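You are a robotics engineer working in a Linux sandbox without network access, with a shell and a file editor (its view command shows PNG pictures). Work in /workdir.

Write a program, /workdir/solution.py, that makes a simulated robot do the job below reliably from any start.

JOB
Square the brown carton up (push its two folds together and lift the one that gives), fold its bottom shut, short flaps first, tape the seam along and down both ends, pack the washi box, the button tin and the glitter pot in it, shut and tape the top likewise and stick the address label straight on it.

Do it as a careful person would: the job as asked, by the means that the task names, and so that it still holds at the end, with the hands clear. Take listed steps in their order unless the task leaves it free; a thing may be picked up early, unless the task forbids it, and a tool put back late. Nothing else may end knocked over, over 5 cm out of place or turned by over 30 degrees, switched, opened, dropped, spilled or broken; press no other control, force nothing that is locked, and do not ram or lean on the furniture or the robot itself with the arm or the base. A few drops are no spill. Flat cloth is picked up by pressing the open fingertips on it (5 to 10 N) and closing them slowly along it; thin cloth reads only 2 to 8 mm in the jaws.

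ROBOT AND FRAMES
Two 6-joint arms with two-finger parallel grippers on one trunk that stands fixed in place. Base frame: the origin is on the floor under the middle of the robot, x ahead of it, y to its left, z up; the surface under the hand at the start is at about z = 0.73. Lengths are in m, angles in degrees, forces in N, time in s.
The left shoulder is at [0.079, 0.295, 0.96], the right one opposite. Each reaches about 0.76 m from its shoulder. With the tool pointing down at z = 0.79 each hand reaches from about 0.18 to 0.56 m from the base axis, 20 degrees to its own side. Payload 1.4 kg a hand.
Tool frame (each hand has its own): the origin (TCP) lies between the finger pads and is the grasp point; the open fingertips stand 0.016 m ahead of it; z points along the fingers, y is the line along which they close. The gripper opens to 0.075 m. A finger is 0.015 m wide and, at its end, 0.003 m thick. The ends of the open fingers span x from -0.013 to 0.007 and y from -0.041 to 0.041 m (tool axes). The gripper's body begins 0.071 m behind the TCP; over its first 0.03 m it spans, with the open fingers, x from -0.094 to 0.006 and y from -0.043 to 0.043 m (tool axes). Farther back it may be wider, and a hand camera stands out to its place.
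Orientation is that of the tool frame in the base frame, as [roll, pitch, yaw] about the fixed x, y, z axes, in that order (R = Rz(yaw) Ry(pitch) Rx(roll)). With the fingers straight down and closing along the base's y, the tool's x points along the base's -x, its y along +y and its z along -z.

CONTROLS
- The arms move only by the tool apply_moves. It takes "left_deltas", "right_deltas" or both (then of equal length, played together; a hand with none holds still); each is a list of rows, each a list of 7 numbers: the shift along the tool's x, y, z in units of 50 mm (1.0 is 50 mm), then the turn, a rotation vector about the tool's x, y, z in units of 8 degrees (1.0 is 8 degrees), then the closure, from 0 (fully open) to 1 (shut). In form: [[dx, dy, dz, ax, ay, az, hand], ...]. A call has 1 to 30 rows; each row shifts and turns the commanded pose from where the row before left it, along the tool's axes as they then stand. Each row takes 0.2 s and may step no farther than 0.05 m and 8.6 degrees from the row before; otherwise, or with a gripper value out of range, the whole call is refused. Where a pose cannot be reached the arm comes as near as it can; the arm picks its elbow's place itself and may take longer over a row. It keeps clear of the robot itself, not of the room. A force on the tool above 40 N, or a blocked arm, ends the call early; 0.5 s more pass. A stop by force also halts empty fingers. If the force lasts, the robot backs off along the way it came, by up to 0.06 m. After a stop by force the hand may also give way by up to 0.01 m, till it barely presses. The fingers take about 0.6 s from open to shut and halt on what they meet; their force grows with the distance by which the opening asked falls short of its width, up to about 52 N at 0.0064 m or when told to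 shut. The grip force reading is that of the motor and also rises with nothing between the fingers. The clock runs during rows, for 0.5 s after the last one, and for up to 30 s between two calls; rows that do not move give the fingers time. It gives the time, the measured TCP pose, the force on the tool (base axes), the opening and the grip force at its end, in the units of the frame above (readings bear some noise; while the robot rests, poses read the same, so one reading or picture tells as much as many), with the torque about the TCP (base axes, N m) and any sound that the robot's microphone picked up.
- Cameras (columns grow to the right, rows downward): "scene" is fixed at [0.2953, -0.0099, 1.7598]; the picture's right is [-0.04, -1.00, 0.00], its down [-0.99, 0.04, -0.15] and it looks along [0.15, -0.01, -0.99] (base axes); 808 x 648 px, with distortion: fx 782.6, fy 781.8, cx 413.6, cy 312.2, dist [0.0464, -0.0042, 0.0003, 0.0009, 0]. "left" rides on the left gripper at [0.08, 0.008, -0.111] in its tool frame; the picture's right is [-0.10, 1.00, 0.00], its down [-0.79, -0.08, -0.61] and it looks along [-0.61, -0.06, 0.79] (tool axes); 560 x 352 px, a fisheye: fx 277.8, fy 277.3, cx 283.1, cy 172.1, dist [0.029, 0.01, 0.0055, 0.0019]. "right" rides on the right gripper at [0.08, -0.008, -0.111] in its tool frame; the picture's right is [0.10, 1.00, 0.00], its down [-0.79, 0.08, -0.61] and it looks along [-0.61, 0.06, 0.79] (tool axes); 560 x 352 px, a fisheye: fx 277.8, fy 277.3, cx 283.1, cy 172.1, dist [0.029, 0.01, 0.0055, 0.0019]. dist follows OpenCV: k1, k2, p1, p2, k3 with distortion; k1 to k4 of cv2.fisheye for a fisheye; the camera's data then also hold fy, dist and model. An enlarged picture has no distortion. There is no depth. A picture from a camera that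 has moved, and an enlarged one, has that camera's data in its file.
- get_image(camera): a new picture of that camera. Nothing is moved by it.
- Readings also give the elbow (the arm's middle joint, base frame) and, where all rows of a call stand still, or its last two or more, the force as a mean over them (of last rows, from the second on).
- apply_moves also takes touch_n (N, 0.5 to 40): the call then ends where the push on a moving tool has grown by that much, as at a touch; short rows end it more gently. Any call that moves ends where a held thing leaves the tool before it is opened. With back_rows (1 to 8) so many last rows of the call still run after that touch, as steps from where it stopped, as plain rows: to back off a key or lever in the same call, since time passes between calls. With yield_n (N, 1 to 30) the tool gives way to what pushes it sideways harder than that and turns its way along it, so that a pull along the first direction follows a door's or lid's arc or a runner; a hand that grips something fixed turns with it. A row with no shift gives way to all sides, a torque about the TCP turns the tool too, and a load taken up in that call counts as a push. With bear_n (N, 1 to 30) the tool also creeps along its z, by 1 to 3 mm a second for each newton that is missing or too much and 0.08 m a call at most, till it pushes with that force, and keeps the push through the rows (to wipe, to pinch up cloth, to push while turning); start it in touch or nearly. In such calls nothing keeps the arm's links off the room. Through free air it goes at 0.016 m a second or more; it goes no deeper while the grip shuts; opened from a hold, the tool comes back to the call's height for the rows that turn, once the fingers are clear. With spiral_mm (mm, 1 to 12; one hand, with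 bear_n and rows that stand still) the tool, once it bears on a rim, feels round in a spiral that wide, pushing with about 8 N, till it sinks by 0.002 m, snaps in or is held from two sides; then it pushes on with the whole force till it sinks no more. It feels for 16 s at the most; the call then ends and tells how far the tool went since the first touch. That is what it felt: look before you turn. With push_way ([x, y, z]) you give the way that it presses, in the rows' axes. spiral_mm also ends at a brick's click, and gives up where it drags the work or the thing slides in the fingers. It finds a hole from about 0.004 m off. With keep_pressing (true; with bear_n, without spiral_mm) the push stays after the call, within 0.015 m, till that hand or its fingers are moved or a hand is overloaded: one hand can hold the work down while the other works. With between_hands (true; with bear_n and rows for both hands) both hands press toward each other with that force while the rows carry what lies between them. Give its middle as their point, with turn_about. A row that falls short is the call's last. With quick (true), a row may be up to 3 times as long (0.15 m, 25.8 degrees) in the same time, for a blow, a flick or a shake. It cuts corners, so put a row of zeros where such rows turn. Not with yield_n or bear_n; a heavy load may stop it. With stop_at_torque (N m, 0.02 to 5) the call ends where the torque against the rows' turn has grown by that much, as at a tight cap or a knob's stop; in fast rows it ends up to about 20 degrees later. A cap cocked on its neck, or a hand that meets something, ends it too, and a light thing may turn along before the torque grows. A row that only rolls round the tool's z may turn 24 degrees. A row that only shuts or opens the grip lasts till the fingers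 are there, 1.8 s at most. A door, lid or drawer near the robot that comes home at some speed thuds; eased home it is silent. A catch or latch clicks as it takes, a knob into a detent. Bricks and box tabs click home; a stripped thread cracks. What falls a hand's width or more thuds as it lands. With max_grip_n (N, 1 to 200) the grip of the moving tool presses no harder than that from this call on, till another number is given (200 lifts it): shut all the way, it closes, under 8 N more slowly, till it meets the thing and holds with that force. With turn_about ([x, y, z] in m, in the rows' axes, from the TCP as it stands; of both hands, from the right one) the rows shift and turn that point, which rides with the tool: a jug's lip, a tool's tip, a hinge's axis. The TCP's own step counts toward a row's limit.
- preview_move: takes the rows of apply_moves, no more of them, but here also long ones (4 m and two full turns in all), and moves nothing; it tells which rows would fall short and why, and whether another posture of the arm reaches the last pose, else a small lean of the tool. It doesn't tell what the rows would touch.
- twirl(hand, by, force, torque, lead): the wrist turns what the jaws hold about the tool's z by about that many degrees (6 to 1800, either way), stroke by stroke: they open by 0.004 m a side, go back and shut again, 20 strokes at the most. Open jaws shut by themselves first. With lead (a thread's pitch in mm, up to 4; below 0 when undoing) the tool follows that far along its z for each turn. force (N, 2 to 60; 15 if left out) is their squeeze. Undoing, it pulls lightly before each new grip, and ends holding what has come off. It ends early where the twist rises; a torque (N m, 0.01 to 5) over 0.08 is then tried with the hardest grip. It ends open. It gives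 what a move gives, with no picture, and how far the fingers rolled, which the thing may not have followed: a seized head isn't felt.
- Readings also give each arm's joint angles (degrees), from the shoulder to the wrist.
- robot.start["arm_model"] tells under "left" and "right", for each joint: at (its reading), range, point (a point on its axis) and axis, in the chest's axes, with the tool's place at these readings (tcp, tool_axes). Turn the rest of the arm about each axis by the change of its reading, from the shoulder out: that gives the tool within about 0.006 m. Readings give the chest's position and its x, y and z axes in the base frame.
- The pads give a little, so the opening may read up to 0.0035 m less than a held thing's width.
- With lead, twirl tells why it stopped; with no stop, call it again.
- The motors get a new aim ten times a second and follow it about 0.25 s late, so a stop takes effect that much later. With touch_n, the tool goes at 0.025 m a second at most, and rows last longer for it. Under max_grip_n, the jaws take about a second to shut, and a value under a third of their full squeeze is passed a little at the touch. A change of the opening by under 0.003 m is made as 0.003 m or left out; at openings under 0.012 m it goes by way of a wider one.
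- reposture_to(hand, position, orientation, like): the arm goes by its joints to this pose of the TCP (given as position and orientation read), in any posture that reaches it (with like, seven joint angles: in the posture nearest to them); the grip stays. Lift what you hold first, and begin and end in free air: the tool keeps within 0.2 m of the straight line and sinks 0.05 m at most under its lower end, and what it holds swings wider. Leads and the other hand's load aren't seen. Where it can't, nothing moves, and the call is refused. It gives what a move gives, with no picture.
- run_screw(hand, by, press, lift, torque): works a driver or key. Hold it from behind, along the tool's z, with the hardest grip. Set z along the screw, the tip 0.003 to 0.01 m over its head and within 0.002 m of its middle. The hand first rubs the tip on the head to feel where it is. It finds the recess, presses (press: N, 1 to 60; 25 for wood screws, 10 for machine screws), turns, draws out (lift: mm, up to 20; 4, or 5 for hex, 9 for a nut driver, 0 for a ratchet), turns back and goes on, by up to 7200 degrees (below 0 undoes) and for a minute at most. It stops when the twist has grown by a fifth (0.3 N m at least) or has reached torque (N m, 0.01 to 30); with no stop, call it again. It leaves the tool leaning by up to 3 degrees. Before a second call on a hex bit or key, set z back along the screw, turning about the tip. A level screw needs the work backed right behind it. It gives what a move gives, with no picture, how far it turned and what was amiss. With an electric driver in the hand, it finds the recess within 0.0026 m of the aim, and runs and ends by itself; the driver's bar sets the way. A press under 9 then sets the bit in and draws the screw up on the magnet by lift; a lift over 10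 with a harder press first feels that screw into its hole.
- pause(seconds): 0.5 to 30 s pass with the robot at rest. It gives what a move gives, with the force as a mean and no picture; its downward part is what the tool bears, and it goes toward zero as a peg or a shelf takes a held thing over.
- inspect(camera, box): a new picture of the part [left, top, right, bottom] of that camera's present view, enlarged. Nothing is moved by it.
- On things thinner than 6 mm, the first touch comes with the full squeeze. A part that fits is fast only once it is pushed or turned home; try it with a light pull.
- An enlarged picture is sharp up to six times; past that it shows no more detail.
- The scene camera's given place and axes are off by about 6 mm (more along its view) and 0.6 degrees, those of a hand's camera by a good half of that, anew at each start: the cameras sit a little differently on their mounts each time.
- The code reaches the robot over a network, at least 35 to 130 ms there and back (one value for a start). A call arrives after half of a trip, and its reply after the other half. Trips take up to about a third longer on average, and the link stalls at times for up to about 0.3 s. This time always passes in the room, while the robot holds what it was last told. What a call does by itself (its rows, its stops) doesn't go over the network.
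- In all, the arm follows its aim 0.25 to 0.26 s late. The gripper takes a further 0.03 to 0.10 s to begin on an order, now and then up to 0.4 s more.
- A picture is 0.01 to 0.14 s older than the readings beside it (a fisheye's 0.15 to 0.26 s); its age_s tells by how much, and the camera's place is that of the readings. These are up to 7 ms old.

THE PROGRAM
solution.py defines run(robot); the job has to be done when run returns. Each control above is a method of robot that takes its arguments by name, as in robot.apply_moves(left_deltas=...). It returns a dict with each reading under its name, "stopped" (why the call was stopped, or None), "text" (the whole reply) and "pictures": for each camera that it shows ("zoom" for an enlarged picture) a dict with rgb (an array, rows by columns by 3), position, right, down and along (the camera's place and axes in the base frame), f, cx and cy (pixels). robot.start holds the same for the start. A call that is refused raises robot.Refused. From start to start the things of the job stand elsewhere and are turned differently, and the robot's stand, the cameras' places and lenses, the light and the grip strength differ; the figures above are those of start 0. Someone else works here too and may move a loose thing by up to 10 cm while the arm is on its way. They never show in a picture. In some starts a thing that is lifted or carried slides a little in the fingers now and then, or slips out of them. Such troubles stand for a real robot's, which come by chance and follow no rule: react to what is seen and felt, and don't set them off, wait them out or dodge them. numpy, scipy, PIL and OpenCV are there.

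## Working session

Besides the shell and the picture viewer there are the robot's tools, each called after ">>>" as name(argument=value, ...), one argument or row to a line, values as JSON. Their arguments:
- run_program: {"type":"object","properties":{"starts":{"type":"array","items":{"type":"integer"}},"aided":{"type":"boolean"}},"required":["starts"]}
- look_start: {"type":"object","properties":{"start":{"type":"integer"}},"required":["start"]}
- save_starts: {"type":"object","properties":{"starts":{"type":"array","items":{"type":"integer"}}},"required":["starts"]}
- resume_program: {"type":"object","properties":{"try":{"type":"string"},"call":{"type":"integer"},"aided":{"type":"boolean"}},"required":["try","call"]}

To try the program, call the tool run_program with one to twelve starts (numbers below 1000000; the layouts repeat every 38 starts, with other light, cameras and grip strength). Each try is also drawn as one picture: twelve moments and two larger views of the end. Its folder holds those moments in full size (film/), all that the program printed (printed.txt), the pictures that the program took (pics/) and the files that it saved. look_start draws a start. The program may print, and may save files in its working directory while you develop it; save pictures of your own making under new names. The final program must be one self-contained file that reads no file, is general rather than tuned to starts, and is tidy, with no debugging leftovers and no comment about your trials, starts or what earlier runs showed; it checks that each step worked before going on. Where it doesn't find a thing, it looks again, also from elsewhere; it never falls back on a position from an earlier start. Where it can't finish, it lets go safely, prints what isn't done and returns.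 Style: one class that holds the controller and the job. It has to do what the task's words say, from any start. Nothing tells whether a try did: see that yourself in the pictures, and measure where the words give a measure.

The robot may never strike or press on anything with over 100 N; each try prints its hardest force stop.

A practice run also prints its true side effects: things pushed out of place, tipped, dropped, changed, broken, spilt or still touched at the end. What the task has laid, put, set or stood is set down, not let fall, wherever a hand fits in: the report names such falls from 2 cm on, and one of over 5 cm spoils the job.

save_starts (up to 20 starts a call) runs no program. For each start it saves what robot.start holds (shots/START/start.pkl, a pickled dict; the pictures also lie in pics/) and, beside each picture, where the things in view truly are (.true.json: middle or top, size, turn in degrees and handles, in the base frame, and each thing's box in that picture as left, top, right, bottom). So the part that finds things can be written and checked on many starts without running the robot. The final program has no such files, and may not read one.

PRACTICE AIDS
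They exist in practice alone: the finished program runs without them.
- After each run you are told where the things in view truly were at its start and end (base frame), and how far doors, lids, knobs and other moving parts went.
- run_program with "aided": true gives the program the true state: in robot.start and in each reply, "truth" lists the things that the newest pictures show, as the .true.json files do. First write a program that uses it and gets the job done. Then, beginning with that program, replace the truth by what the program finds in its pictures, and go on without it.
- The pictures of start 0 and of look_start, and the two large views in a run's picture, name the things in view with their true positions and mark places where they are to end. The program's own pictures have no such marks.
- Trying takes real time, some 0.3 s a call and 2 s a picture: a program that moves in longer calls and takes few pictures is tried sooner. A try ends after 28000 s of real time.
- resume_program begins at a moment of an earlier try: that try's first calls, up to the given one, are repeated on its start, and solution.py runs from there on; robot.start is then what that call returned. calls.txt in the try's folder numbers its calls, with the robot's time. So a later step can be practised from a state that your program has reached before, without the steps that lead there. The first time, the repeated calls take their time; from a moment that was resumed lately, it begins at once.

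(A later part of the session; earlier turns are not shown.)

```bash
cd /workdir; cat src/15_vis.py src/16_fit.py src/30_see.py
```

```text
def project(camera, points):
    way = np.asarray(points, float) - camera['position']
    x, y, z = (way @ camera[axis] for axis in ('right', 'down', 'along'))
    k, z = camera.get('dist'), np.maximum(z, 0.01)
    if camera.get('model') == 'fisheye':
        radius = np.hypot(x, y) + 1e-9
        angle = np.arctan2(radius, z)
        scale = angle * np.polyval([*k[::-1], 1], angle**2) / radius
    else:
        square = (x * x + y * y) / z**2
        scale = (1 if k is None else 1 + k[0] * square + k[1] * square**2) / z
    return np.stack([camera['cx'] + camera['f'] * scale * x, camera['cy'] + camera.get('fy', camera['f']) * scale * y], axis=-1)


def sample(camera, image, points):
    """The values of an image where a grid of points shows in it, NaN outside of it."""
    pixels = project(camera, points).astype(np.float32)
    return cv2.remap(image, pixels[..., 0], pixels[..., 1], cv2.INTER_LINEAR, borderValue=(np.nan,) * 3)


def grid(xs, ys, z):
    return np.stack(np.broadcast_arrays(xs[:, None], ys[None], z), axis=-1)


def tints(rgb):
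    """For each pixel, the logarithms of red over green, of green over blue, and of green."""
    red, green, blue = cv2.split(np.log(cv2.GaussianBlur(rgb.astype(np.float32), (0, 0), 0.8) + 4))
    return cv2.merge([red - green, green - blue, green])


def table_tint(camera):
    seen = sample(camera, tints(camera['rgb']), grid(np.arange(0.37, 0.72, 0.005), np.arange(-0.7, 0.42, 0.005), TABLE))
    seen = seen[seen[..., 2] > np.nanpercentile(seen[..., 2], 90) - 0.6]
    tint = np.median(seen, axis=0)
    for _ in range(8):
        tint = np.median(seen[np.linalg.norm(seen[:, :2] - tint[:2], axis=1) < 0.08], axis=0)
    return tint


def steps(profile, width):
    """For each place of a profile, the mean of the values after it less that of the ones before."""
    return ndimage.correlate1d(profile, np.repeat([-1, 1], width) / width, mode='nearest')


def wood_end(camera, edge):
    """How far to the left a picture shows the table."""
    ys = np.arange(0.2, 0.7, 0.004)
    seen = sample(camera, camera['tints'], grid(np.arange(edge, edge + 0.4, 0.004), ys, TABLE))
    wood = (abs(seen[..., 0] + seen[..., 1]) < 0.09) & (seen[..., 2] > -0.5)
    return ys[wood.sum(axis=0) > 10].max(initial=0)


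def find_room(camera, left_view):
    """The table's front edge, and the wall and the standing leaflet as blocks."""
    xs, ys = np.arange(0.1, 1.0, 0.004), np.arange(-0.5, 0.7, 0.004)
    seen = sample(camera, camera['tints'], grid(xs, ys, TABLE))
    warmth, light = seen[..., 0] + seen[..., 1], seen[..., 2]
    rise = np.nan_to_num(steps(light.T, 3).T.clip(-0.2, 0.2) * (ndimage.shift(warmth, (-3, 0), order=0) > -0.1))
    edge = xs[np.argmax(rise[:, ys < 0.4].sum(axis=1) * (xs > 0.16) * (xs < 0.42))]
    wall = max(0.41, wood_end(camera, edge), wood_end(left_view, edge) - 0.025)
    white = (warmth < -0.15) & (light > -0.45) & (abs(xs - edge - 0.475) < 0.155)[:, None] & (ys < wall - 0.25)
    parts, _ = ndimage.label(ndimage.binary_opening(white, np.ones((3, 3))))
    rows, columns = np.nonzero(parts == np.argmax(np.bincount(parts.ravel())[1:]) + 1)
    hull = cv2.approxPolyDP(cv2.convexHull(np.float32([xs[rows], ys[columns]]).T.copy()), 0.008, True)[:, 0]
    left, right = max(zip(hull, np.roll(hull, -1, axis=0)), key=lambda ends: ends[0][1] - ends[1][1])
    yaw = np.degrees(np.arctan2(right[0] - left[0], left[1] - right[1]))
    leaflet = Block(np.r_[left, TABLE + 0.28] + turn(Z, yaw) @ [0.12, -0.21, 0], yaw, (0.22, 0.42, 0.28))
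    return edge, Block(np.array([0.5, wall + 0.06, 1.5]), 0, (1.5, 0.2, 1)), leaflet


CORNERS = np.array([(x, y, z) for x in (1, -1) for y in (1, -1) for z in (1, -1)])
CIRCLE = np.array([(cos(angle), sin(angle), 0) for angle in range(0, 360, 20)])


def cuboid(top, yaw, size):
    return top + ((CORNERS - Z) * size / 2) @ turn(Z, yaw).T


def cylinder(top, radius, height):
    return np.vstack([top + radius * CIRCLE, top + radius * CIRCLE - height * Z])


def panels(eye, centre, axes, shear, upper=(0, 0, 0, 0), lower=0):
    """The carton's walls and flaps in the order in which they cover each other, seen from a point above.

    upper gives the angles of the left, right, near and far flap at one end, lower that of all at the other."""
    across, end = np.array([sin(shear), -cos(shear), 0]), np.array([cos(shear), sin(shear), 0])
    out, half = np.array([end, -end, -X, X]), np.array([0.08 * across, 0.08 * across, 0.11 * Y, 0.11 * Y])
    middle = half[::-1] * [[1], [-1], [-1], [1]] + CARD / 2 * out
    boards = [(middle, half, np.tile(WALL / 2 * Z, (4, 1)), CARD / 2 * out)]
    for up, fold in ((Z, np.c_[list(upper)]), (-Z, lower)):
        reach = FLAP / 2 * (cos(fold) * up - sin(fold) * out)
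        boards.append((middle + np.outer([0.046, 0.046, 0.049, 0.049], up) + reach, 0.98 * half, reach,
                       CARD / 2 * (cos(fold) * out + sin(fold) * up)))
    boards = np.vstack(np.swapaxes(boards, 1, 2)) @ axes.T
    boards = boards[np.argsort(boards[:, 0] @ ((eye - centre) * [1, 1, 5]))]
    return centre + boards[:, :1] + CORNERS @ boards[:, 1:]


def shrunk(camera, factor):
    return dict(camera, tints=cv2.resize(camera['tints'], None, fx=1 / factor, fy=1 / factor, interpolation=cv2.INTER_AREA),
                f=camera['f'] / factor, fy=camera.get('fy', camera['f']) / factor,
                cx=(camera['cx'] + 0.5) / factor - 0.5, cy=(camera['cy'] + 0.5) / factor - 0.5)


def render(camera, parts):
    """An image that shows convex parts, each given by its corners, as their numbers from 1 on."""
    image = np.zeros(camera['tints'].shape[:2], np.uint8)
    pixels = np.int32(16 * project(camera, np.vstack(parts)))
    for number, corners in enumerate(np.split(pixels, np.cumsum([len(part) for part in parts[:-1]], dtype=int)), 1):
        cv2.fillConvexPoly(image, cv2.convexHull(corners), number, shift=4)
    return image


def above(values, level, width):
    """1 where values lie well above a level, -1 where they lie well below it."""
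    return np.clip((values - level) / width, -1, 1)


def climb(score, starts, strides):
    """The values of the highest score, sought from the best of some starts."""
    simplex = max(starts, key=score) + np.vstack([np.zeros(len(strides)), np.diag(strides)])
    return optimize.minimize(lambda trial: -score(trial), simplex[0], method='Nelder-Mead',
                             options={'initial_simplex': simplex, 'maxfev': 20 * len(strides)}).x


def card_scorer(camera, factor, masked, model):
    """A function that tells how well a model of panels agrees with a picture in colour, shading and edges.

    The colour counts neither in deep shadow nor on the masked parts of the room, which are as brown as card."""
    def edges(axis):
        slope = np.diff(cv2.GaussianBlur(light, (0, 0), 0.7), axis=axis)
        return 6 / factor * (cv2.GaussianBlur(np.tanh(abs(slope) / 0.06), (0, 0), 1) - 0.2)

    def score(values):
        parts = model(*values)
        image, normals = render(camera, parts), (parts[:, 0] - parts[:, 1]) / CARD
        upward = normals[:, 2] * np.sign((normals * (camera['position'] - parts[:, 0])).sum(axis=1))
        shading = cv2.LUT(image, np.resize(np.float32([0, *above(upward, 0.3, 0.3)]), 256))
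        return (np.vdot(gain, image > 0) + 0.3 * np.vdot(bright, shading)
                + np.vdot(across, image[:, 1:] != image[:, :-1]) + np.vdot(down, image[1:] != image[:-1]))

    camera = shrunk(camera, factor)
    red, yellow, light = cv2.split(camera['tints'])
    gain = above(red + yellow, np.interp(light, [-1.2, -0.5], [0.03, 0.09]), 0.05) * np.clip(light + 1.9, 0, 1)
    counts = (render(camera, masked) == 0) & (red + yellow < 0.4)
    gain = np.where(ndimage.binary_fill_holes(cv2.blur(gain * counts, (3, 3)) > 0), np.maximum(gain, 0), gain)
    gain = np.where(counts, gain, np.minimum(gain, 0.15)).astype(np.float32)
    bright, down, across = counts * above(light, -0.55, 0.2), edges(0), edges(1)
    return score


def fit_tube(camera, masked, near):
    """Score, middle of the lower long wall, yaw, shear and flap angles of the carton where it lies on its side."""
    def model(x, y, yaw, shear):
        shear = np.clip(shear, 2, 105)
        return panels(camera['position'], np.array([x, y, TABLE + CARD + 0.08 * sin(shear)]), turn(Z, yaw) @ turn(Y, -90), shear)

    rough, fine = (card_scorer(camera, factor, masked, model) for factor in (4, 2))
    starts = [climb(rough, [(*(near + shift)[:2], yaw, shear) for shift in (0, *0.09 * CIRCLE[::2]) for yaw in (-25, 0, 25)],
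                    (0.02, 0.02, 8, 16)) for shear in (2, 45, 90)]
    x, y, yaw, shear = values = climb(fine, starts, (0.005, 0.005, 2, 4))
    shear = np.clip(shear, 2, 105)
    return fine(values), np.array([x, y, TABLE]) + 0.08 * cos(shear) * turn(Z, yaw) @ Y, yaw, shear, np.zeros(4)


def fit_carton(camera, masked, level, near):
    """Score, rim, yaw, shear and flap angles of the carton where it stands."""
    def shear(yaw, ends):
        return 90 + np.clip(ends - yaw, -35, 35) * (level == UPENDED)

    def model(x, y, yaw, ends, *flaps):
        return panels(camera['position'], np.array([x, y, level - WALL / 2]), turn(Z, yaw), shear(yaw, ends), flaps, 90 * (level == UPRIGHT))

    def fine(values):
        """Adds to the score how far the flaps' free edges lie where the flutes of the card show."""
        boards = model(*values)
        ends = (boards[:, [0, 4]] + boards[:, [1, 5]]) / 2
        ends = ends[(ends[:, 0, 2] > level - 0.02) & (np.linalg.norm(boards[:, 0] - boards[:, 2], axis=1) < WALL - 0.005)]
        return shapes(values) + 90 * np.nansum(sample(camera, flutes, np.linspace(ends[:, 0], ends[:, 1], 20)[1:-1]))

    def placed(flaps):
        x, y, yaw = climb(lambda v: rough([*v, v[2], *flaps]), [(*(near[:2] + shift), 0) for shift in (0, *0.08 * CIRCLE[::3, :2])],
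                          (0.025, 0.025, 20))
        best = max((moved(rough, [(x, y, yaw + sector + by, yaw + sector + by) for by in (-15, 0, 15)], flaps, 0.008)
                    for sector in (0, 45, 90, 135)), key=rough)
        return moved(shapes, [best[:4]], flaps, 0.003)

    def moved(score, starts, flaps, stride):
        return np.r_[climb(lambda v: score([*v, *flaps]), starts, stride * np.array([1, 1, 700, 700])), flaps]

    rough, shapes = (card_scorer(camera, factor, masked, model) for factor in (4, 2))
    flutes = cv2.GaussianBlur(np.tanh(cv2.cornerMinEigenVal(camera['tints'][..., 2].copy(), 5) / 0.015), (0, 0), 2.5)
    values = max(map(placed, ((0, 0, 0, 0), (68, 68, -2, -2), (88, 88, 52, 52), (90, 90, 90, 90))), key=fine)
    for flap in range(7, 3, -1):
        angles = range(-30, 20 if values[4:6].max() < 20 else 91, 2) if flap > 5 else range(82 if values[6:].max() > 35 else -6, 91, 4)
        other = max((np.r_[values[:flap], angle, values[flap + 1:]] for angle in angles), key=fine)
        if fine(other) > fine(values) + 5 * abs(other - values).sum():
            values = other
    leaning_over = np.r_[-FLAP * sin(1) * turn(Z, values[2])[:2, 0], 0, 0, 0, 0, 1, -1] * (values[6:].max() < 20)
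    values = max((values + by * leaning_over for by in range(-8, 9, 2)), key=lambda other: fine(other) - 5 * abs(other[6] - other[7]))
    x, y, yaw, ends, *_ = values = moved(fine, [values[:4]], values[4:], 0.002)
    flaps = values[[4, 5, 6, 7] if abs(wrap(yaw)) < 90 else [5, 4, 7, 6]]
    return shapes(values), np.array([x, y, level + 0.004 * (flaps[2:].min() > 30)]), wrap(yaw, 180), shear(yaw, ends), flaps


def fit_held_carton(camera, middle, yaw, level):
    """Rim and yaw of the shut carton under a hand, which may have shifted it a little."""
    def model(x, y, yaw):
        return panels(camera['position'], np.array([x, y, level - WALL / 2]), turn(Z, yaw), 90, (90,) * 4, 90 * (level == UPRIGHT))

    starts = [(*(middle + turn(Z, yaw) @ [sway, 0, 0])[:2], yaw) for sway in np.arange(-0.02, 0.025, 0.004)]
    x, y, yaw = climb(card_scorer(camera, 2, [cuboid(middle, yaw, (0, 0, 0))], model), starts, (0.002, 0.002, 1))
    return np.array([x, y, middle[2]]), yaw


def carton_block(middle, yaw, shear, flaps):
    if middle[2] > LYING:
        return Block(middle + FLAP * cos(flaps.min()) * Z, yaw, (2 * HALF_WIDTH + 0.01, 2 * HALF_LENGTH + 0.01, WALL))
    wall = 0.16 * (sin(shear) * Z - cos(shear) * turn(Z, yaw) @ Y)
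    return Block(middle + wall * [0.5, 0.5, 1], yaw, (WALL + 2 * FLAP, 2 * HALF_LENGTH + 0.16 * abs(cos(shear)), wall[2]))


def tape_cover(camera, points):
    """In what share of its length a strip of points shows the width of the tape, which is redder than card."""
    redness = sample(camera, camera['tints'], points) @ [1, 0, 0.08]
    return np.mean((redness > np.percentile(redness, 35, axis=0) + 0.04).mean(axis=0) > 0.25)


def hues(camera):
    """For each colour of the job's things, how clearly each pixel shows it, from -1 to 1."""
    red, yellow, light = cv2.split(camera['tints'])
    grey, bright = above(-red - yellow, 0.1, 0.06), above(cv2.morphologyEx(light, cv2.MORPH_CLOSE, np.ones((5, 5))), -0.45, 0.2)
    return {'washi box': above(np.minimum(yellow - 2 * red, yellow), np.interp(light, [-1.5, -0.5], [0.15, 0.09]), 0.05),
            'button tin': above(-red, 0.27, 0.1),
            'glitter pot': above(np.minimum(red - yellow, -1.3 * yellow), 0.35, 0.15),
            'red': above(np.minimum(red - yellow, 1.5 * red + yellow), 0.2, 0.1),
            'orange': above(np.minimum(yellow, 2 * red), 0.16, 0.07),
            'brown': above(red + yellow, 0.09, 0.05),
            'grey': grey, 'white': np.minimum(grey, bright), 'dark': np.minimum(grey, -bright),
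            'glare': np.minimum(above(-red - yellow, 0, 0.05), above(light, 0, 0.1)),
            'hidden': 0.45 * np.minimum(above(-red - yellow, -0.05, 0.06), above(-light, 0.9, 0.3)) - 0.55}


def spots(camera, gain, width, near, reach):
    """The few points, level with a point and within reach of it, round which the gain is highest."""
    points, count = near + grid(*[np.arange(-reach, reach, 0.004)] * 2, 0), int(width / 0.004)
    mean = ndimage.gaussian_filter(np.nan_to_num(sample(camera, gain, points), nan=-1), count / 3, mode='constant', cval=-1)
    peaks = mean == ndimage.maximum_filter(mean, count)
    return points[peaks][np.argsort(-mean[peaks])[:4]]


def fit_solids(camera, gains, model, starts, strides):
    """The values at which each of a model's parts best covers its gain, and the mean gain under them."""
    def score(values):
        image = render(camera, model(*values))
        return sum(np.vdot(gain, image == number) for number, gain in enumerate(gains, 1))

    values = climb(score, [climb(score, starts, strides)], np.array(strides) / 3)
    return values, score(values) / (np.count_nonzero(render(camera, model(*values))) + 50)


def fit_thing(camera, name, near, reach, inside=False):
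    """One of the goods as a block, or None where the picture does not show it within reach of a point.

    Print and glare leave holes in its colour, which are filled. Inside the dark carton less of it needs to show."""
    def model(x, y, yaw=0):
        top = np.array([x, y, near[2]])
        return [cylinder(top, size[0] / 2, size[2]) if rounded else cuboid(top, yaw, size)]

    size, seen = GOODS[name], hues(camera)
    rounded = size[0] == size[1]
    if inside and not rounded:
        seen[name] = np.maximum(seen[name], seen['glare'])
    radius = int(0.4 * size[1] * camera['f'] / np.linalg.norm(camera['position'] - near))
    filled = cv2.morphologyEx(seen[name], cv2.MORPH_CLOSE, cv2.getStructuringElement(cv2.MORPH_ELLIPSE, (2 * radius + 1,) * 2))
    for outline in cv2.findContours(np.uint8((filled > 0) * (not inside)), cv2.RETR_EXTERNAL, cv2.CHAIN_APPROX_SIMPLE)[0]:
        filled = np.maximum(filled, cv2.fillConvexPoly(-np.ones_like(filled), cv2.convexHull(outline), 0.7))
    gain = np.max([filled, 0.45 * seen['white'] - 0.55, seen['hidden']], axis=0)
    spot = spots(camera, filled, size[0], near - size[2] / 2 * Z, reach)[0]
    starts = [(*spot[:2], yaw)[:3 - rounded] for yaw in range(-90, 90, 15)]
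    (x, y, *yaw), share = fit_solids(camera, [gain], model, starts, (0.008, 0.008, 10)[:3 - rounded])
    coloured = np.vdot(seen[name] > 0, render(camera, model(x, y, *yaw)).astype(float)) > 80
    return Block(np.array([x, y, near[2]]), sum(yaw), size) if share > (-0.4 if inside else 0.3) and coloured else None


def feeder_parts(middle, yaw):
    """The mat, the feeder and the label on it as blocks, given the middle of the label."""
    return [Block(np.r_[middle[:2], z] + ahead * turn(Z, yaw) @ Y, yaw, size) for ahead, z, size in (
        (-0.072, MAT, (0.17, 0.32, 0)), (0.026, LABEL_HEIGHT, (0.12, 0.118, 0.075)), (0, LABEL_HEIGHT, LABEL))]


def fit_feeder(camera, near):
    """Middle and yaw of the label on its feeder, or None."""
    def model(x, y, yaw):
        return [cuboid(*part) for part in feeder_parts((x, y), yaw)]

    seen, scale = hues(camera), camera['f'] / np.linalg.norm(camera['position'] - near)
    beside_dark = ndimage.maximum_filter(ndimage.minimum_filter(seen['dark'], int(0.008 * scale)), int(0.11 * scale))
    places = near, *spots(camera, np.minimum(seen['white'], beside_dark), 0.09, near, 0.27)
    (x, y, yaw), share = fit_solids(camera, [0.5 * seen['brown'], seen['dark'], 1.5 * seen['white']], model,
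                                    [(x, y, yaw) for x, y, _ in places for yaw in range(-180, 180, 12)], (0.01, 0.01, 6))
    white = np.vdot(seen['white'], render(camera, model(x, y, yaw)) == 3) / (LABEL[0] * LABEL[1] * scale**2)
    return (np.array([x, y, LABEL_HEIGHT]), yaw) if share > 0.33 and white > 0.2 else None


def fit_label(camera, places, yaw):
    """Middle and yaw of the label on the carton, or None. It is sought round the places where it should be."""
    seen, height = hues(camera), places[0][2]
    starts = [(*(place + shift)[:2], yaw + by) for place in places for shift in (0, *0.02 * CIRCLE[::3]) for by in (-12, 0, 12)]
    (x, y, yaw), share = fit_solids(camera, [np.maximum(seen['white'], seen['hidden'])],
                                    lambda x, y, yaw: [cuboid([x, y, height], yaw, LABEL)], starts, (0.006, 0.006, 5))
    middle = np.array([x, y, height])
    return (middle, yaw) if share > 0.25 and np.linalg.norm(places - middle, axis=1).min() < 0.05 else None


def gun_at(x, y, yaw, stance='flat'):
    return Gun(np.array([x, y, TABLE + STANCES[stance][2]]), wrap(yaw), stance)


def gun_axes(gun):
    return turn(Z, gun.yaw) @ turn(Y, STANCES[gun.stance][1]) @ turn(X, STANCES[gun.stance][0])


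def gun_point(gun, point):
    return gun.handle + gun_axes(gun) @ point


def gun_parts(gun, eye):
    """The space round the gun's handle, its roller, roll, hub and handle, and the plate where it faces the eye."""
    axes = gun_axes(gun)
    side = np.sign((eye - gun.handle) @ axes[:, 2])
    parts = [cuboid(0.017 * Z, 0, (0.15, 0.06, 0.034)), cylinder(ROLLER + 0.024 * Z, ROLLER_RADIUS, 0.048),
             cylinder(GUN_ROLL + 0.024 * Z, ROLL_RADIUS, 0.048), cylinder(GUN_ROLL + 0.024 * side * Z, 0.037, 0),
             cuboid(0.017 * Z, 0, (0.125, HANDLE_WIDTH, 0.034)), GUN_PLATE]
    return [gun.handle + part @ axes.T for part in parts[:5 + (side < 0)]]


def fit_gun(camera, expected):
    """The resting tape gun, or None. It is sought where it is expected and wherever its colours show."""
    def fit(stance):
        starts = [(*(expected.handle + shift)[:2], expected.yaw + by) for shift in (0, *0.02 * CIRCLE[::3]) for by in (-8, 0, 8)]
        anchors = (GUN_ROLL + 0.035 * Y, 0 * Y) if stance == 'flipped' else (GUN_ROLL, GUN_ROLL + 0.03 * X)
        starts += [(*(spot - gun_axes(gun_at(0, 0, yaw, stance)) @ anchor)[:2], yaw)
                   for spot, anchor, yaw in product(coloured, anchors, range(0, 360, 8))]
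        values, share = fit_solids(camera, gains, lambda *trial: gun_parts(gun_at(*trial, stance), camera['position']), starts, (0.01, 0.01, 5))
        image = render(camera, gun_parts(gun_at(*values, stance), camera['position']))
        roll, handle = (np.count_nonzero((image == number) & (gains[number - 1] > 0)) > 60 for number in (3, 5))
        unmoved = stance == expected.stance and np.linalg.norm(values[:2] - expected.handle[:2]) < 0.03
        shown = handle and (roll or unmoved and np.count_nonzero(image == 3) < 200)
        return shown * share * np.count_nonzero(image), *values, stance

    seen = hues(camera)
    coloured = spots(camera, np.maximum(seen['orange'], seen['red']), 0.08, expected.handle + 0.02 * Z, 0.5)
    orange, red = (np.maximum(seen[hue], seen['hidden']) for hue in ('orange', 'red'))
    gains = [-0.5 * np.maximum(red, 0), 0.2 * np.maximum(orange, seen['grey']), 0.7 * np.maximum(orange, red - 1),
             0.5 * np.maximum(red, orange - 1), red, 0.3 * seen['grey'] - 0.1]
    score, *values = max(map(fit, STANCES))
    return gun_at(*values) if score > 400 else None


def fit_fingers(camera, position, axes):
    """The shift, across the line of sight, from where the shut fingers are read to be to where they show."""
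    across = np.array([camera['right'], camera['down']])
    window = render(camera, [position + FINGERTIP * axes[:, 2] + 0.035 * CIRCLE[:, :2] @ across])
    starts = grid(*[np.arange(-0.024, 0.025, 0.008)] * 2, 0).reshape(-1, 3)[:, :2]
    return fit_solids(camera, [hues(camera)['grey'] * window], lambda *shift: [position + FINGERS @ axes.T + shift @ across],
                      starts, (0.004, 0.004))[0] @ across

    # Looking

    def develop(self, name, picture):
        """Adds to a picture its tints, as they differ from that of the table."""
        camera = dict(picture, **{key: np.array(picture[key], float) for key in ('position', 'right', 'down', 'along')})
        camera['position'] -= self.eye_error * (name == 'scene')
        if name not in self.wood:
            self.wood[name] = table_tint(camera)
        return dict(camera, tints=tints(camera['rgb']) - self.wood[name])

    def look(self, point=None, size=0.55):
        """A picture of the scene camera, enlarged round a point where one is given."""
        if point is None:
            return self.develop('scene', self.robot.get_image(camera='scene')['pictures']['scene'])
        half = self.eye['f'] * size / 2 / np.linalg.norm(point - self.eye['position']) * np.array([1, 0.85])
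        corner = np.clip(project(self.eye, point) - half, 0, np.maximum(self.eye['size'] - 2 * half, 0))
        box = np.r_[corner, np.minimum(corner + 2 * half, self.eye['size'])].astype(int).tolist()
        return self.develop('scene', self.robot.inspect(camera='scene', box=box)['pictures']['zoom'])

    def glance(self, hand):
        return self.develop(hand, self.robot.get_image(camera=hand)['pictures'][hand])

    def peek(self, hand, target, eye, aslant=38):
        """A picture of a hand's camera, taken from a point toward a target that lies so far aslant of the fingers."""
        lens = axes_from([-sin(aslant), -0.06 * SIDE[hand], cos(aslant)], Z)
        turns = [turn(target - eye, roll) @ axes_from(target - eye, X) @ lens.T for roll in range(0, 360, 15)]
        poses = [(eye - axes @ [0.08, 0.008 * SIDE[hand], -0.111], axes) for axes in turns]
        self.closure[hand] = OPEN
        with suppress(InterruptedError):
            self.travel(hand, *max(poses, key=lambda pose: min(margin(hand, *pose), 700 * clearance(*pose, self.others()))))
        self.wait(0.5)
        return self.glance(hand)

    def overlook(self, hand, point, aside=0):
        """A picture of a place from above, in which the fingers do not hide it."""
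        way = flat(point - BASE[hand])
        eye = point - way + turn(Z, aside) @ unit(way) * np.clip(np.linalg.norm(way) - 0.1, 0.2, 0.4) + 0.37 * Z
        return self.peek(hand, point, eye, 19)

    def views(self, point):
        """Pictures of a place from one side after the other."""
        self.park()
        yield self.look(point, 0.7)
        for aside in (0, -12, 12):
            camera = self.overlook(HANDS[int(point[1] < 0)], point, aside)
            self.park()
            yield camera

    def search(self, name, fit, point):
        """What a fit finds in the first picture that shows a thing, near a point or else anywhere on the table."""
        for near in (point, *(np.array([self.edge + 0.2, y, point[2]]) for y in (-0.1, 0.25, -0.5))):
            for camera in self.views(near):
                found = fit(camera, near)
                if found:
                    return found
        raise RuntimeError(f'the {name} was not found')

    def survey(self):
        """Learns the table's colour in each camera, and finds the table's edge, the wall and the leaflet."""
        left_view, _ = (self.develop(hand, self.robot.start['pictures'][hand]) for hand in HANDS)
        self.park()
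        camera = self.look()
        self.eye = dict(camera, rgb=None, tints=None, size=np.array(camera['rgb'].shape[1::-1]))
        self.edge, self.things['wall'], self.things['leaflet'] = find_room(camera, left_view)

    def calibrate(self):
        """Finds how far the scene camera is off, by where it shows the fingertips in front of the flat carton."""
        errors = []
        for hand, along, heights in (('left', 0.06, (0.2, 0.11)), ('right', -0.2, (0.11, 0.2))):
            self.closure[hand] = SHUT
            ray = unit(self.eye['position'] - self.at(-0.03, along, 0))
            for height in heights:
                point = self.at(-0.03, along, 0) + ray * height / ray[2]
                poses = [tip(point, leaning(hand, lean, forward)) for lean in range(-45, 46, 15) for forward in (0, 15, 30)]
                self.swing(**{hand: max(poses, key=lambda pose: abs(pose[1][:, 1] @ ray) + min(margin(hand, *pose) - 8, 0))})
                shift = fit_fingers(shrunk(self.look(point, 0.2), 2), *self.pose(hand))
                errors.append(shift - ray * shift[2] / ray[2])
            self.park(hand)
        self.eye_error = np.mean(errors, axis=0)

    def find_carton(self, *levels):
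        """Looks how the carton is placed. levels tell how it may be: LYING, UPENDED or UPRIGHT. Returns the picture."""
        self.park()
        masked = [cuboid(*feeder_parts(*self.label)[0]._replace(size=(0.2, 0.35, 0))), *gun_parts(self.gun, self.eye['position'])[1:]]
        for _ in range(3):
            near = self.things['carton'].top
            camera = self.look(np.r_[near[:2], TABLE + 0.09], 0.6)
            fits = {level: fit_tube(camera, masked, near) if level == LYING else fit_carton(camera, masked, level, near)
                    for level in levels or [self.level]}
            self.level = max(fits, key=lambda level: fits[level][0])
            _, self.middle, self.yaw, self.shear, self.flaps = fits[self.level]
            self.things['carton'] = carton_block(self.middle, self.yaw, self.shear, self.flaps)
            if np.linalg.norm((self.things['carton'].top - near)[:2]) < 0.07:
                break
        return camera

    def expect_carton(self, place):
        self.things['carton'] = self.things['carton']._replace(top=np.r_[place[:2], self.things['carton'].top[2]])

    def find_label(self):
        self.label = self.search('label', fit_feeder, self.label[0])
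        self.things['feeder'] = Block(self.label[0] + 0.014 * turn(Z, self.label[1]) @ Y, self.label[1], (0.12, 0.142, 0.075))

    def find_thing(self, name):
        seen = self.search(name, lambda camera, near: fit_thing(camera, name, near, 0.25), self.things[name].top)
        self.things[name] = self.resting(seen, seen.top)

    def resting(self, thing, place):
        """A thing as it stands at a place, on the mat or on the table."""
        on_mat = distance(flat(place), feeder_parts(*self.label)[0]) == 0
        return thing._replace(top=np.r_[place[:2], (MAT if on_mat else TABLE) + thing.size[2]])

    def sight_gun(self, expected):
        """The gun as it shows from over its handle, or from higher up where that is out of reach."""
        hold = self.best_hold(expected) if expected.stance == 'flat' else None
        if hold is None:
            return fit_gun(self.overlook('right', gun_point(expected, GUN_MIDDLE)), expected)
        self.closure['right'] = OPEN
        with suppress(InterruptedError):
            self.travel('right', *self.gun_grasp(expected, hold, 0.13))
        self.wait(0.5)
        return fit_gun(self.glance('right'), expected)

    def find_gun(self):
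        """Looks for the tape gun where it should be, then all over the right of the table, till two looks agree."""
        for place in (None, (0.45, -0.62), (0.4, -0.45), (0.65, -0.55), (0.35, -0.78), (0.6, -0.75), (0.5, -0.2)):
            guess = fit_gun(self.overlook('right', np.r_[place, TABLE]), gun_at(*place, 0)) if place else self.gun
            for _ in range(3):
                seen = guess and self.sight_gun(guess)
                if seen and np.linalg.norm(seen.handle - guess.handle) < 0.05 and seen.stance[:3] == guess.stance[:3]:
                    self.gun = seen
                    return
                guess = seen
        raise RuntimeError('the tape gun was not found')
```

```bash
cd /workdir; cat src/60_pack.py; cat dev/mk2.sh dev/final.sh dev/keep.sh; ls dev
```

```text
    # The goods

    def others(self, name=None):
        return [block for other, block in self.things.items() if other != name]

    def grasp(self, thing, yaw, lean):
        """The pose that takes a thing by its sides, the camera toward yaw + 180 and lowered by the lean."""
        length, width, height = thing.size
        offset = [0.45 * (width - length), 0, FINGERTIP * cos(lean) - 0.011 - 0.2 * height]
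        return thing.top + turn(Z, yaw) @ offset, leaning('left', 0, lean, yaw)

    def best_grasp(self, hand, name, thing, leans):
        """Worth, yaw and lean of the best way to take a thing. The worth is below zero where there is none."""
        def worth(yaw, lean):
            position, axes = self.grasp(thing, yaw, lean)
            reach = min(margin(hand, position + up * Z, axes) for up in (0, 0.07)) - 2
            return reach if reach < -8 else min(1.5 * reach, 1000 * clearance(position, axes, blocks) - 5, 20) * (1 - abs(lean) / 150)

        blocks = self.others(name)
        yaws = range(-180, 180, 6) if thing.size[0] == thing.size[1] else (thing.yaw, thing.yaw + 180)
        return max((worth(yaw, lean), yaw, lean) for yaw in yaws for lean in leans)

    def best_reach(self, name, thing):
        """Worth, yaw, lean and hand of the best way to take a thing from afar."""
        return max((*self.best_grasp(hand, name, thing, (20, 29, 36, 42, 47)), hand) for hand in HANDS)

    def take(self, hand, name, yaw, lean):
        """Lifts a thing a little. False where it turns out to lie elsewhere."""
        thing = self.things[name]
        position, axes = self.grasp(thing, yaw, lean)
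        self.closure[hand] = OPEN
        self.travel(hand, position + 0.062 * Z, axes)
        self.trim(hand)
        seen = fit_thing(self.glance(hand), name, thing.top, 0.12)
        if not seen:
            raise InterruptedError(f'the {name} is not where it was')
        if np.linalg.norm(seen.top - thing.top) > 0.025 or abs(wrap(seen.yaw - thing.yaw, 180)) > 12:
            self.things[name] = seen
            return False
        self.move(0.012, **{hand: [(position + seen.top - thing.top + up * Z, axes) for up in (0.045, 0)]})
        self.grip(12, **{hand: SHUT})
        self.taken_from[hand] = self.goal[hand]
        self.shift(0.015, **{hand: 0.07 * Z})
        if min(abs(self.now[hand + '_opening'] - width) for width in GOODS[name]) > 0.007:
            raise InterruptedError(f'the fingers missed the {name}')
        return True

    def travel(self, hand, position, axes):
        """Goes to a pose by way of a height that clears the open carton."""
        self.rise(hand)
        self.swing(**{hand: (np.r_[position[:2], self.ceiling(position)], axes)})
        if self.ceiling(position) > position[2]:
            self.move(**{hand: (position, axes)})

    def rise(self, *hands):
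        for hand in hands:
            height = self.ceiling(self.goal[hand][0]) - self.goal[hand][0][2]
            if height > 0:
                self.lift(height, hand)

    def ceiling(self, position):
        near = distance(np.r_[position[:2], TABLE], self.things['carton'])
        return max(position[2], np.interp(near, [0.1, 0.2], [self.things['carton'].top[2] + 0.07, 0.9]), 0.9)

    def set_down(self, hand, pose):
        """Lowers a held thing from a little above a pose, lets go of it and draws the hand up."""
        self.move(0.015, **{hand: (pose[0] + 0.02 * Z, pose[1])})
        self.trim(hand)
        self.move(0.006, **{hand: (pose[0] - 0.002 * Z, pose[1])})
        self.grip(**{hand: max(1 - (self.now[hand + '_opening'] + 0.013) / SPAN, OPEN)})
        del self.taken_from[hand]
        self.shift(0.015, **{hand: 0.055 * Z})

    def free_spot(self, hand, name, lean):
        """Where a hand at this lean can put a thing so that the right hand can take it for the carton."""
        best = -6, None, None
        for x in self.place[0] + np.arange(-0.05, 0.11, 0.035):
            for y in np.arange(-0.145, -0.04, 0.02):
                for yaw in range(-120, 121, 30):
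                    spot = Block(np.array([x, y, TABLE + GOODS[name][2]]), yaw, GOODS[name])
                    position, axes = self.grasp(spot, yaw, lean)
                    worth = min(1.5 * margin(hand, position + 0.07 * Z, axes) - 3, 1.5 * margin(hand, position, axes) - 3,
                                1000 * clearance(position, axes, self.others(name)) - 5, 25,
                                1000 * min(distance(spot.top, block) for block in self.others(name)) - 500 * spot.size[0] - 15)
                    if worth > best[0]:
                        worth = min(worth, self.best_grasp('right', name, spot, [SLOTS[name][2]])[0])
                        best = max(best, (worth, spot, yaw), key=lambda choice: choice[0])
        return best[1:]

    def bring_near(self, hand, name, yaw, lean):
        """Moves a thing to where the right hand reaches it with the fingers down."""
        spot, turned = self.free_spot(hand, name, lean)
        if spot is None:
            raise RuntimeError(f'there is no room for the {name} beside the carton')
        if self.take(hand, name, yaw, lean):
            position, axes = self.grasp(spot, turned, lean)
            self.travel(hand, position + 0.06 * Z, axes)
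            self.set_down(hand, (position, axes))
            self.things[name] = spot

    def drag(self, hand, spot, by, roll, force):
        """Draws a thing along with the fingertips: pressed on a spot of its top, or, with no force, from a spot behind it."""
        self.closure[hand] = SHUT
        position, axes = pressing(hand, spot, roll)
        self.travel(hand, position + 0.04 * Z, axes)
        self.trim(hand)
        if force:
            self.shift(**{hand: -0.026 * Z})
            depth = spot[2] - self.plant(hand)
            if depth > 0.02:
                raise InterruptedError('the fingertips came down beside the thing')
            spot = spot - depth * Z
        self.move(0.008, **{hand: [(*pressing(hand, spot + part * by, roll), -force * Z) for part in (0, 0.33, 0.67, 1)]})
        self.move(**{hand: (*pressing(hand, spot + by + 0.05 * Z, roll), 0 * Z)})

    def draw_near(self, name):
        """Draws a thing that no hand can take toward where one can, from behind it where the fingers get there."""
        def room(hand, spot, by, roll, _):
            poses = [pressing(hand, spot + part * by, roll) for part in (0, 1)]
            return min(min(margin(hand, *pose) - 3, 1000 * clearance(*pose, blocks, SHUT) - 5,
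                           1000 * (balls(*pose, SHUT)[6:, 2].min() - thing.top[2]) - 10) for pose in poses)

        thing, blocks, plans = self.things[name], self.others(name), []
        ends = thing.top + np.outer([-0.5, 0.5], (thing.size[0] - thing.size[1]) * turn(Z, thing.yaw) @ X)
        for point, way, far in product(np.unique([*ends, thing.top], axis=0), CIRCLE, (0.055, 0.1)):
            lever = np.cross(point - thing.top, way)[2]
            moved = self.resting(thing._replace(yaw=thing.yaw + 1600 * lever), thing.top + (0.85 - 14 * abs(lever)) * far * way)
            free = min(distance(ends + part * far * way, block).min() for block in blocks for part in (0.5, 1)) - thing.size[1] / 2
            if free < 0.01 or moved.top[2] > thing.top[2] or moved.top[0] < self.edge + 0.1:
                continue
            worth = min(self.best_reach(name, moved)[0], 12) - 30 * far - 2 * way[0]
            behind = next(spot for spot in point - np.outer(np.arange(0, 0.2, 0.002), way) if distance(spot, thing) > 0.02)
            for spot, by, force in ((behind - 0.012 * Z, (far + 0.01) * way, 0), (point, far * way, 5)):
                pull = max(product(HANDS, [spot], [by], (-90, 90, 0), [force]), key=lambda pull: min(room(*pull), 5))
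                if room(*pull) > 0:
                    plans.append((worth - 1.5 * force - 80 * np.linalg.norm(spot - point), pull))
        if not plans:
            raise RuntimeError(f'the {name} is out of reach')
        self.drag(*max(plans, key=lambda plan: plan[0])[1])

    def put_in(self, name, yaw):
        """Takes a thing with the right hand and sets it on the carton's floor."""
        across, along, lean = SLOTS[name]

        def over(across, along, up):
            spot = Block(self.at(across, along, 0) * [1, 1, 0] + (FLOOR + GOODS[name][2] + up) * Z, 0, GOODS[name])
            return self.grasp(spot, self.yaw - 90, lean)

        # The hand barely fits: its body passes the flaps' tips first, and then, after a step aside, its camera.
        entry, low = (across / 2, along + (-0.02 if lean else 0.02)), 0.087 - GOODS[name][2]
        if not self.take('right', name, yaw, lean):
            return False
        self.travel('right', *over(*entry, 0.19))
        self.trim('right')
        self.move(0.02, right=over(*entry, low))
        self.move(0.012, right=over(across, along, low))
        self.set_down('right', over(across, along, 0))
        self.move(0.02, right=[over(*entry, 0.08), over(*entry, 0.19)])
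        return True

    def is_packed(self, name):
        """Looks for a thing round where it last was, and where it is not there, in the carton and from other sides."""
        def outside(thing):
            return distance(thing.top, self.things['carton']) > 0

        self.find_carton()
        seen = fit_thing(self.look(self.things[name].top, 0.7), name, self.things[name].top, 0.25)
        if seen and outside(seen):
            self.things[name] = self.resting(seen, seen.top)
            return False
        camera = self.peek('right', self.at(0, 0, -WALL), self.at(0, -0.03, 0.27))
        seen = fit_thing(camera, name, np.r_[self.middle[:2], FLOOR + GOODS[name][2]], HALF_LENGTH, True)
        if seen and not outside(seen):
            return True
        self.find_thing(name)
        return not outside(self.things[name])

    def advance(self, name):
        """Takes a thing one step toward the carton. True where that step has put it in."""
        thing = self.things[name]
        worth, yaw, _ = self.best_grasp('right', name, thing, [SLOTS[name][2]])
        if worth > 3:
            return self.put_in(name, yaw)
        worth, yaw, lean, hand = self.best_reach(name, thing)
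        if worth < 1:
            self.draw_near(name)
            self.rise(*HANDS)
            self.find_thing(name)
        else:
            self.bring_near(hand, name, yaw, lean)
        return False

    def pack(self, name):
        for _ in range(16):
            with self.recovering():
                self.find_carton()
                if not self.advance(name):
                    self.rise(*HANDS)
                    continue
            if self.is_packed(name):
                del self.things[name]
                return
        raise RuntimeError(f'the {name} is not in the carton')
#!/bin/bash
cd /workdir; cat src/[1-8]*.py dev/wrap.py - > solution.py; python3 dev/dry2.py
#!/bin/bash
cd /workdir; cat src/[1-9]*.py > solution.py; python3 -c "import solution"; python3 -m pyflakes solution.py 2>/dev/null; wc solution.py
#!/bin/bash
# copy the pictures and look records of new runs to data/
cd /workdir; mkdir -p data
for d in runs/*; do b=$(basename $d); [ -s $d/looks.pkl ] && [ -d $d/pics ] && [ ! -d data/$b ] && { mkdir data/$b; cp $d/looks.pkl $d/pics/* data/$b/; }; done; du -sh data
aik.py
bc.py
bf.py
bg.py
bt.py
cam.py
caps.py
catchstat.py
dragplot.py
drops
dry.py
dry2.py
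ds.py
edges.json
final.sh
fl
foldstat.py
foldstats.py
g6.py
geo.py
keep.sh
kin.py
labplan.py
lay.py
layplot.py
lg
lg2
lib0.py
lib1.py
mk.sh
mk2.sh
mont.py
peeks.py
reach.py
roll.py
shortstat.py
sm
sq.py
sqstat.py
squeeze.py
sub.py
turnstat.py
wrap.py
wrap_ctx9.py
```

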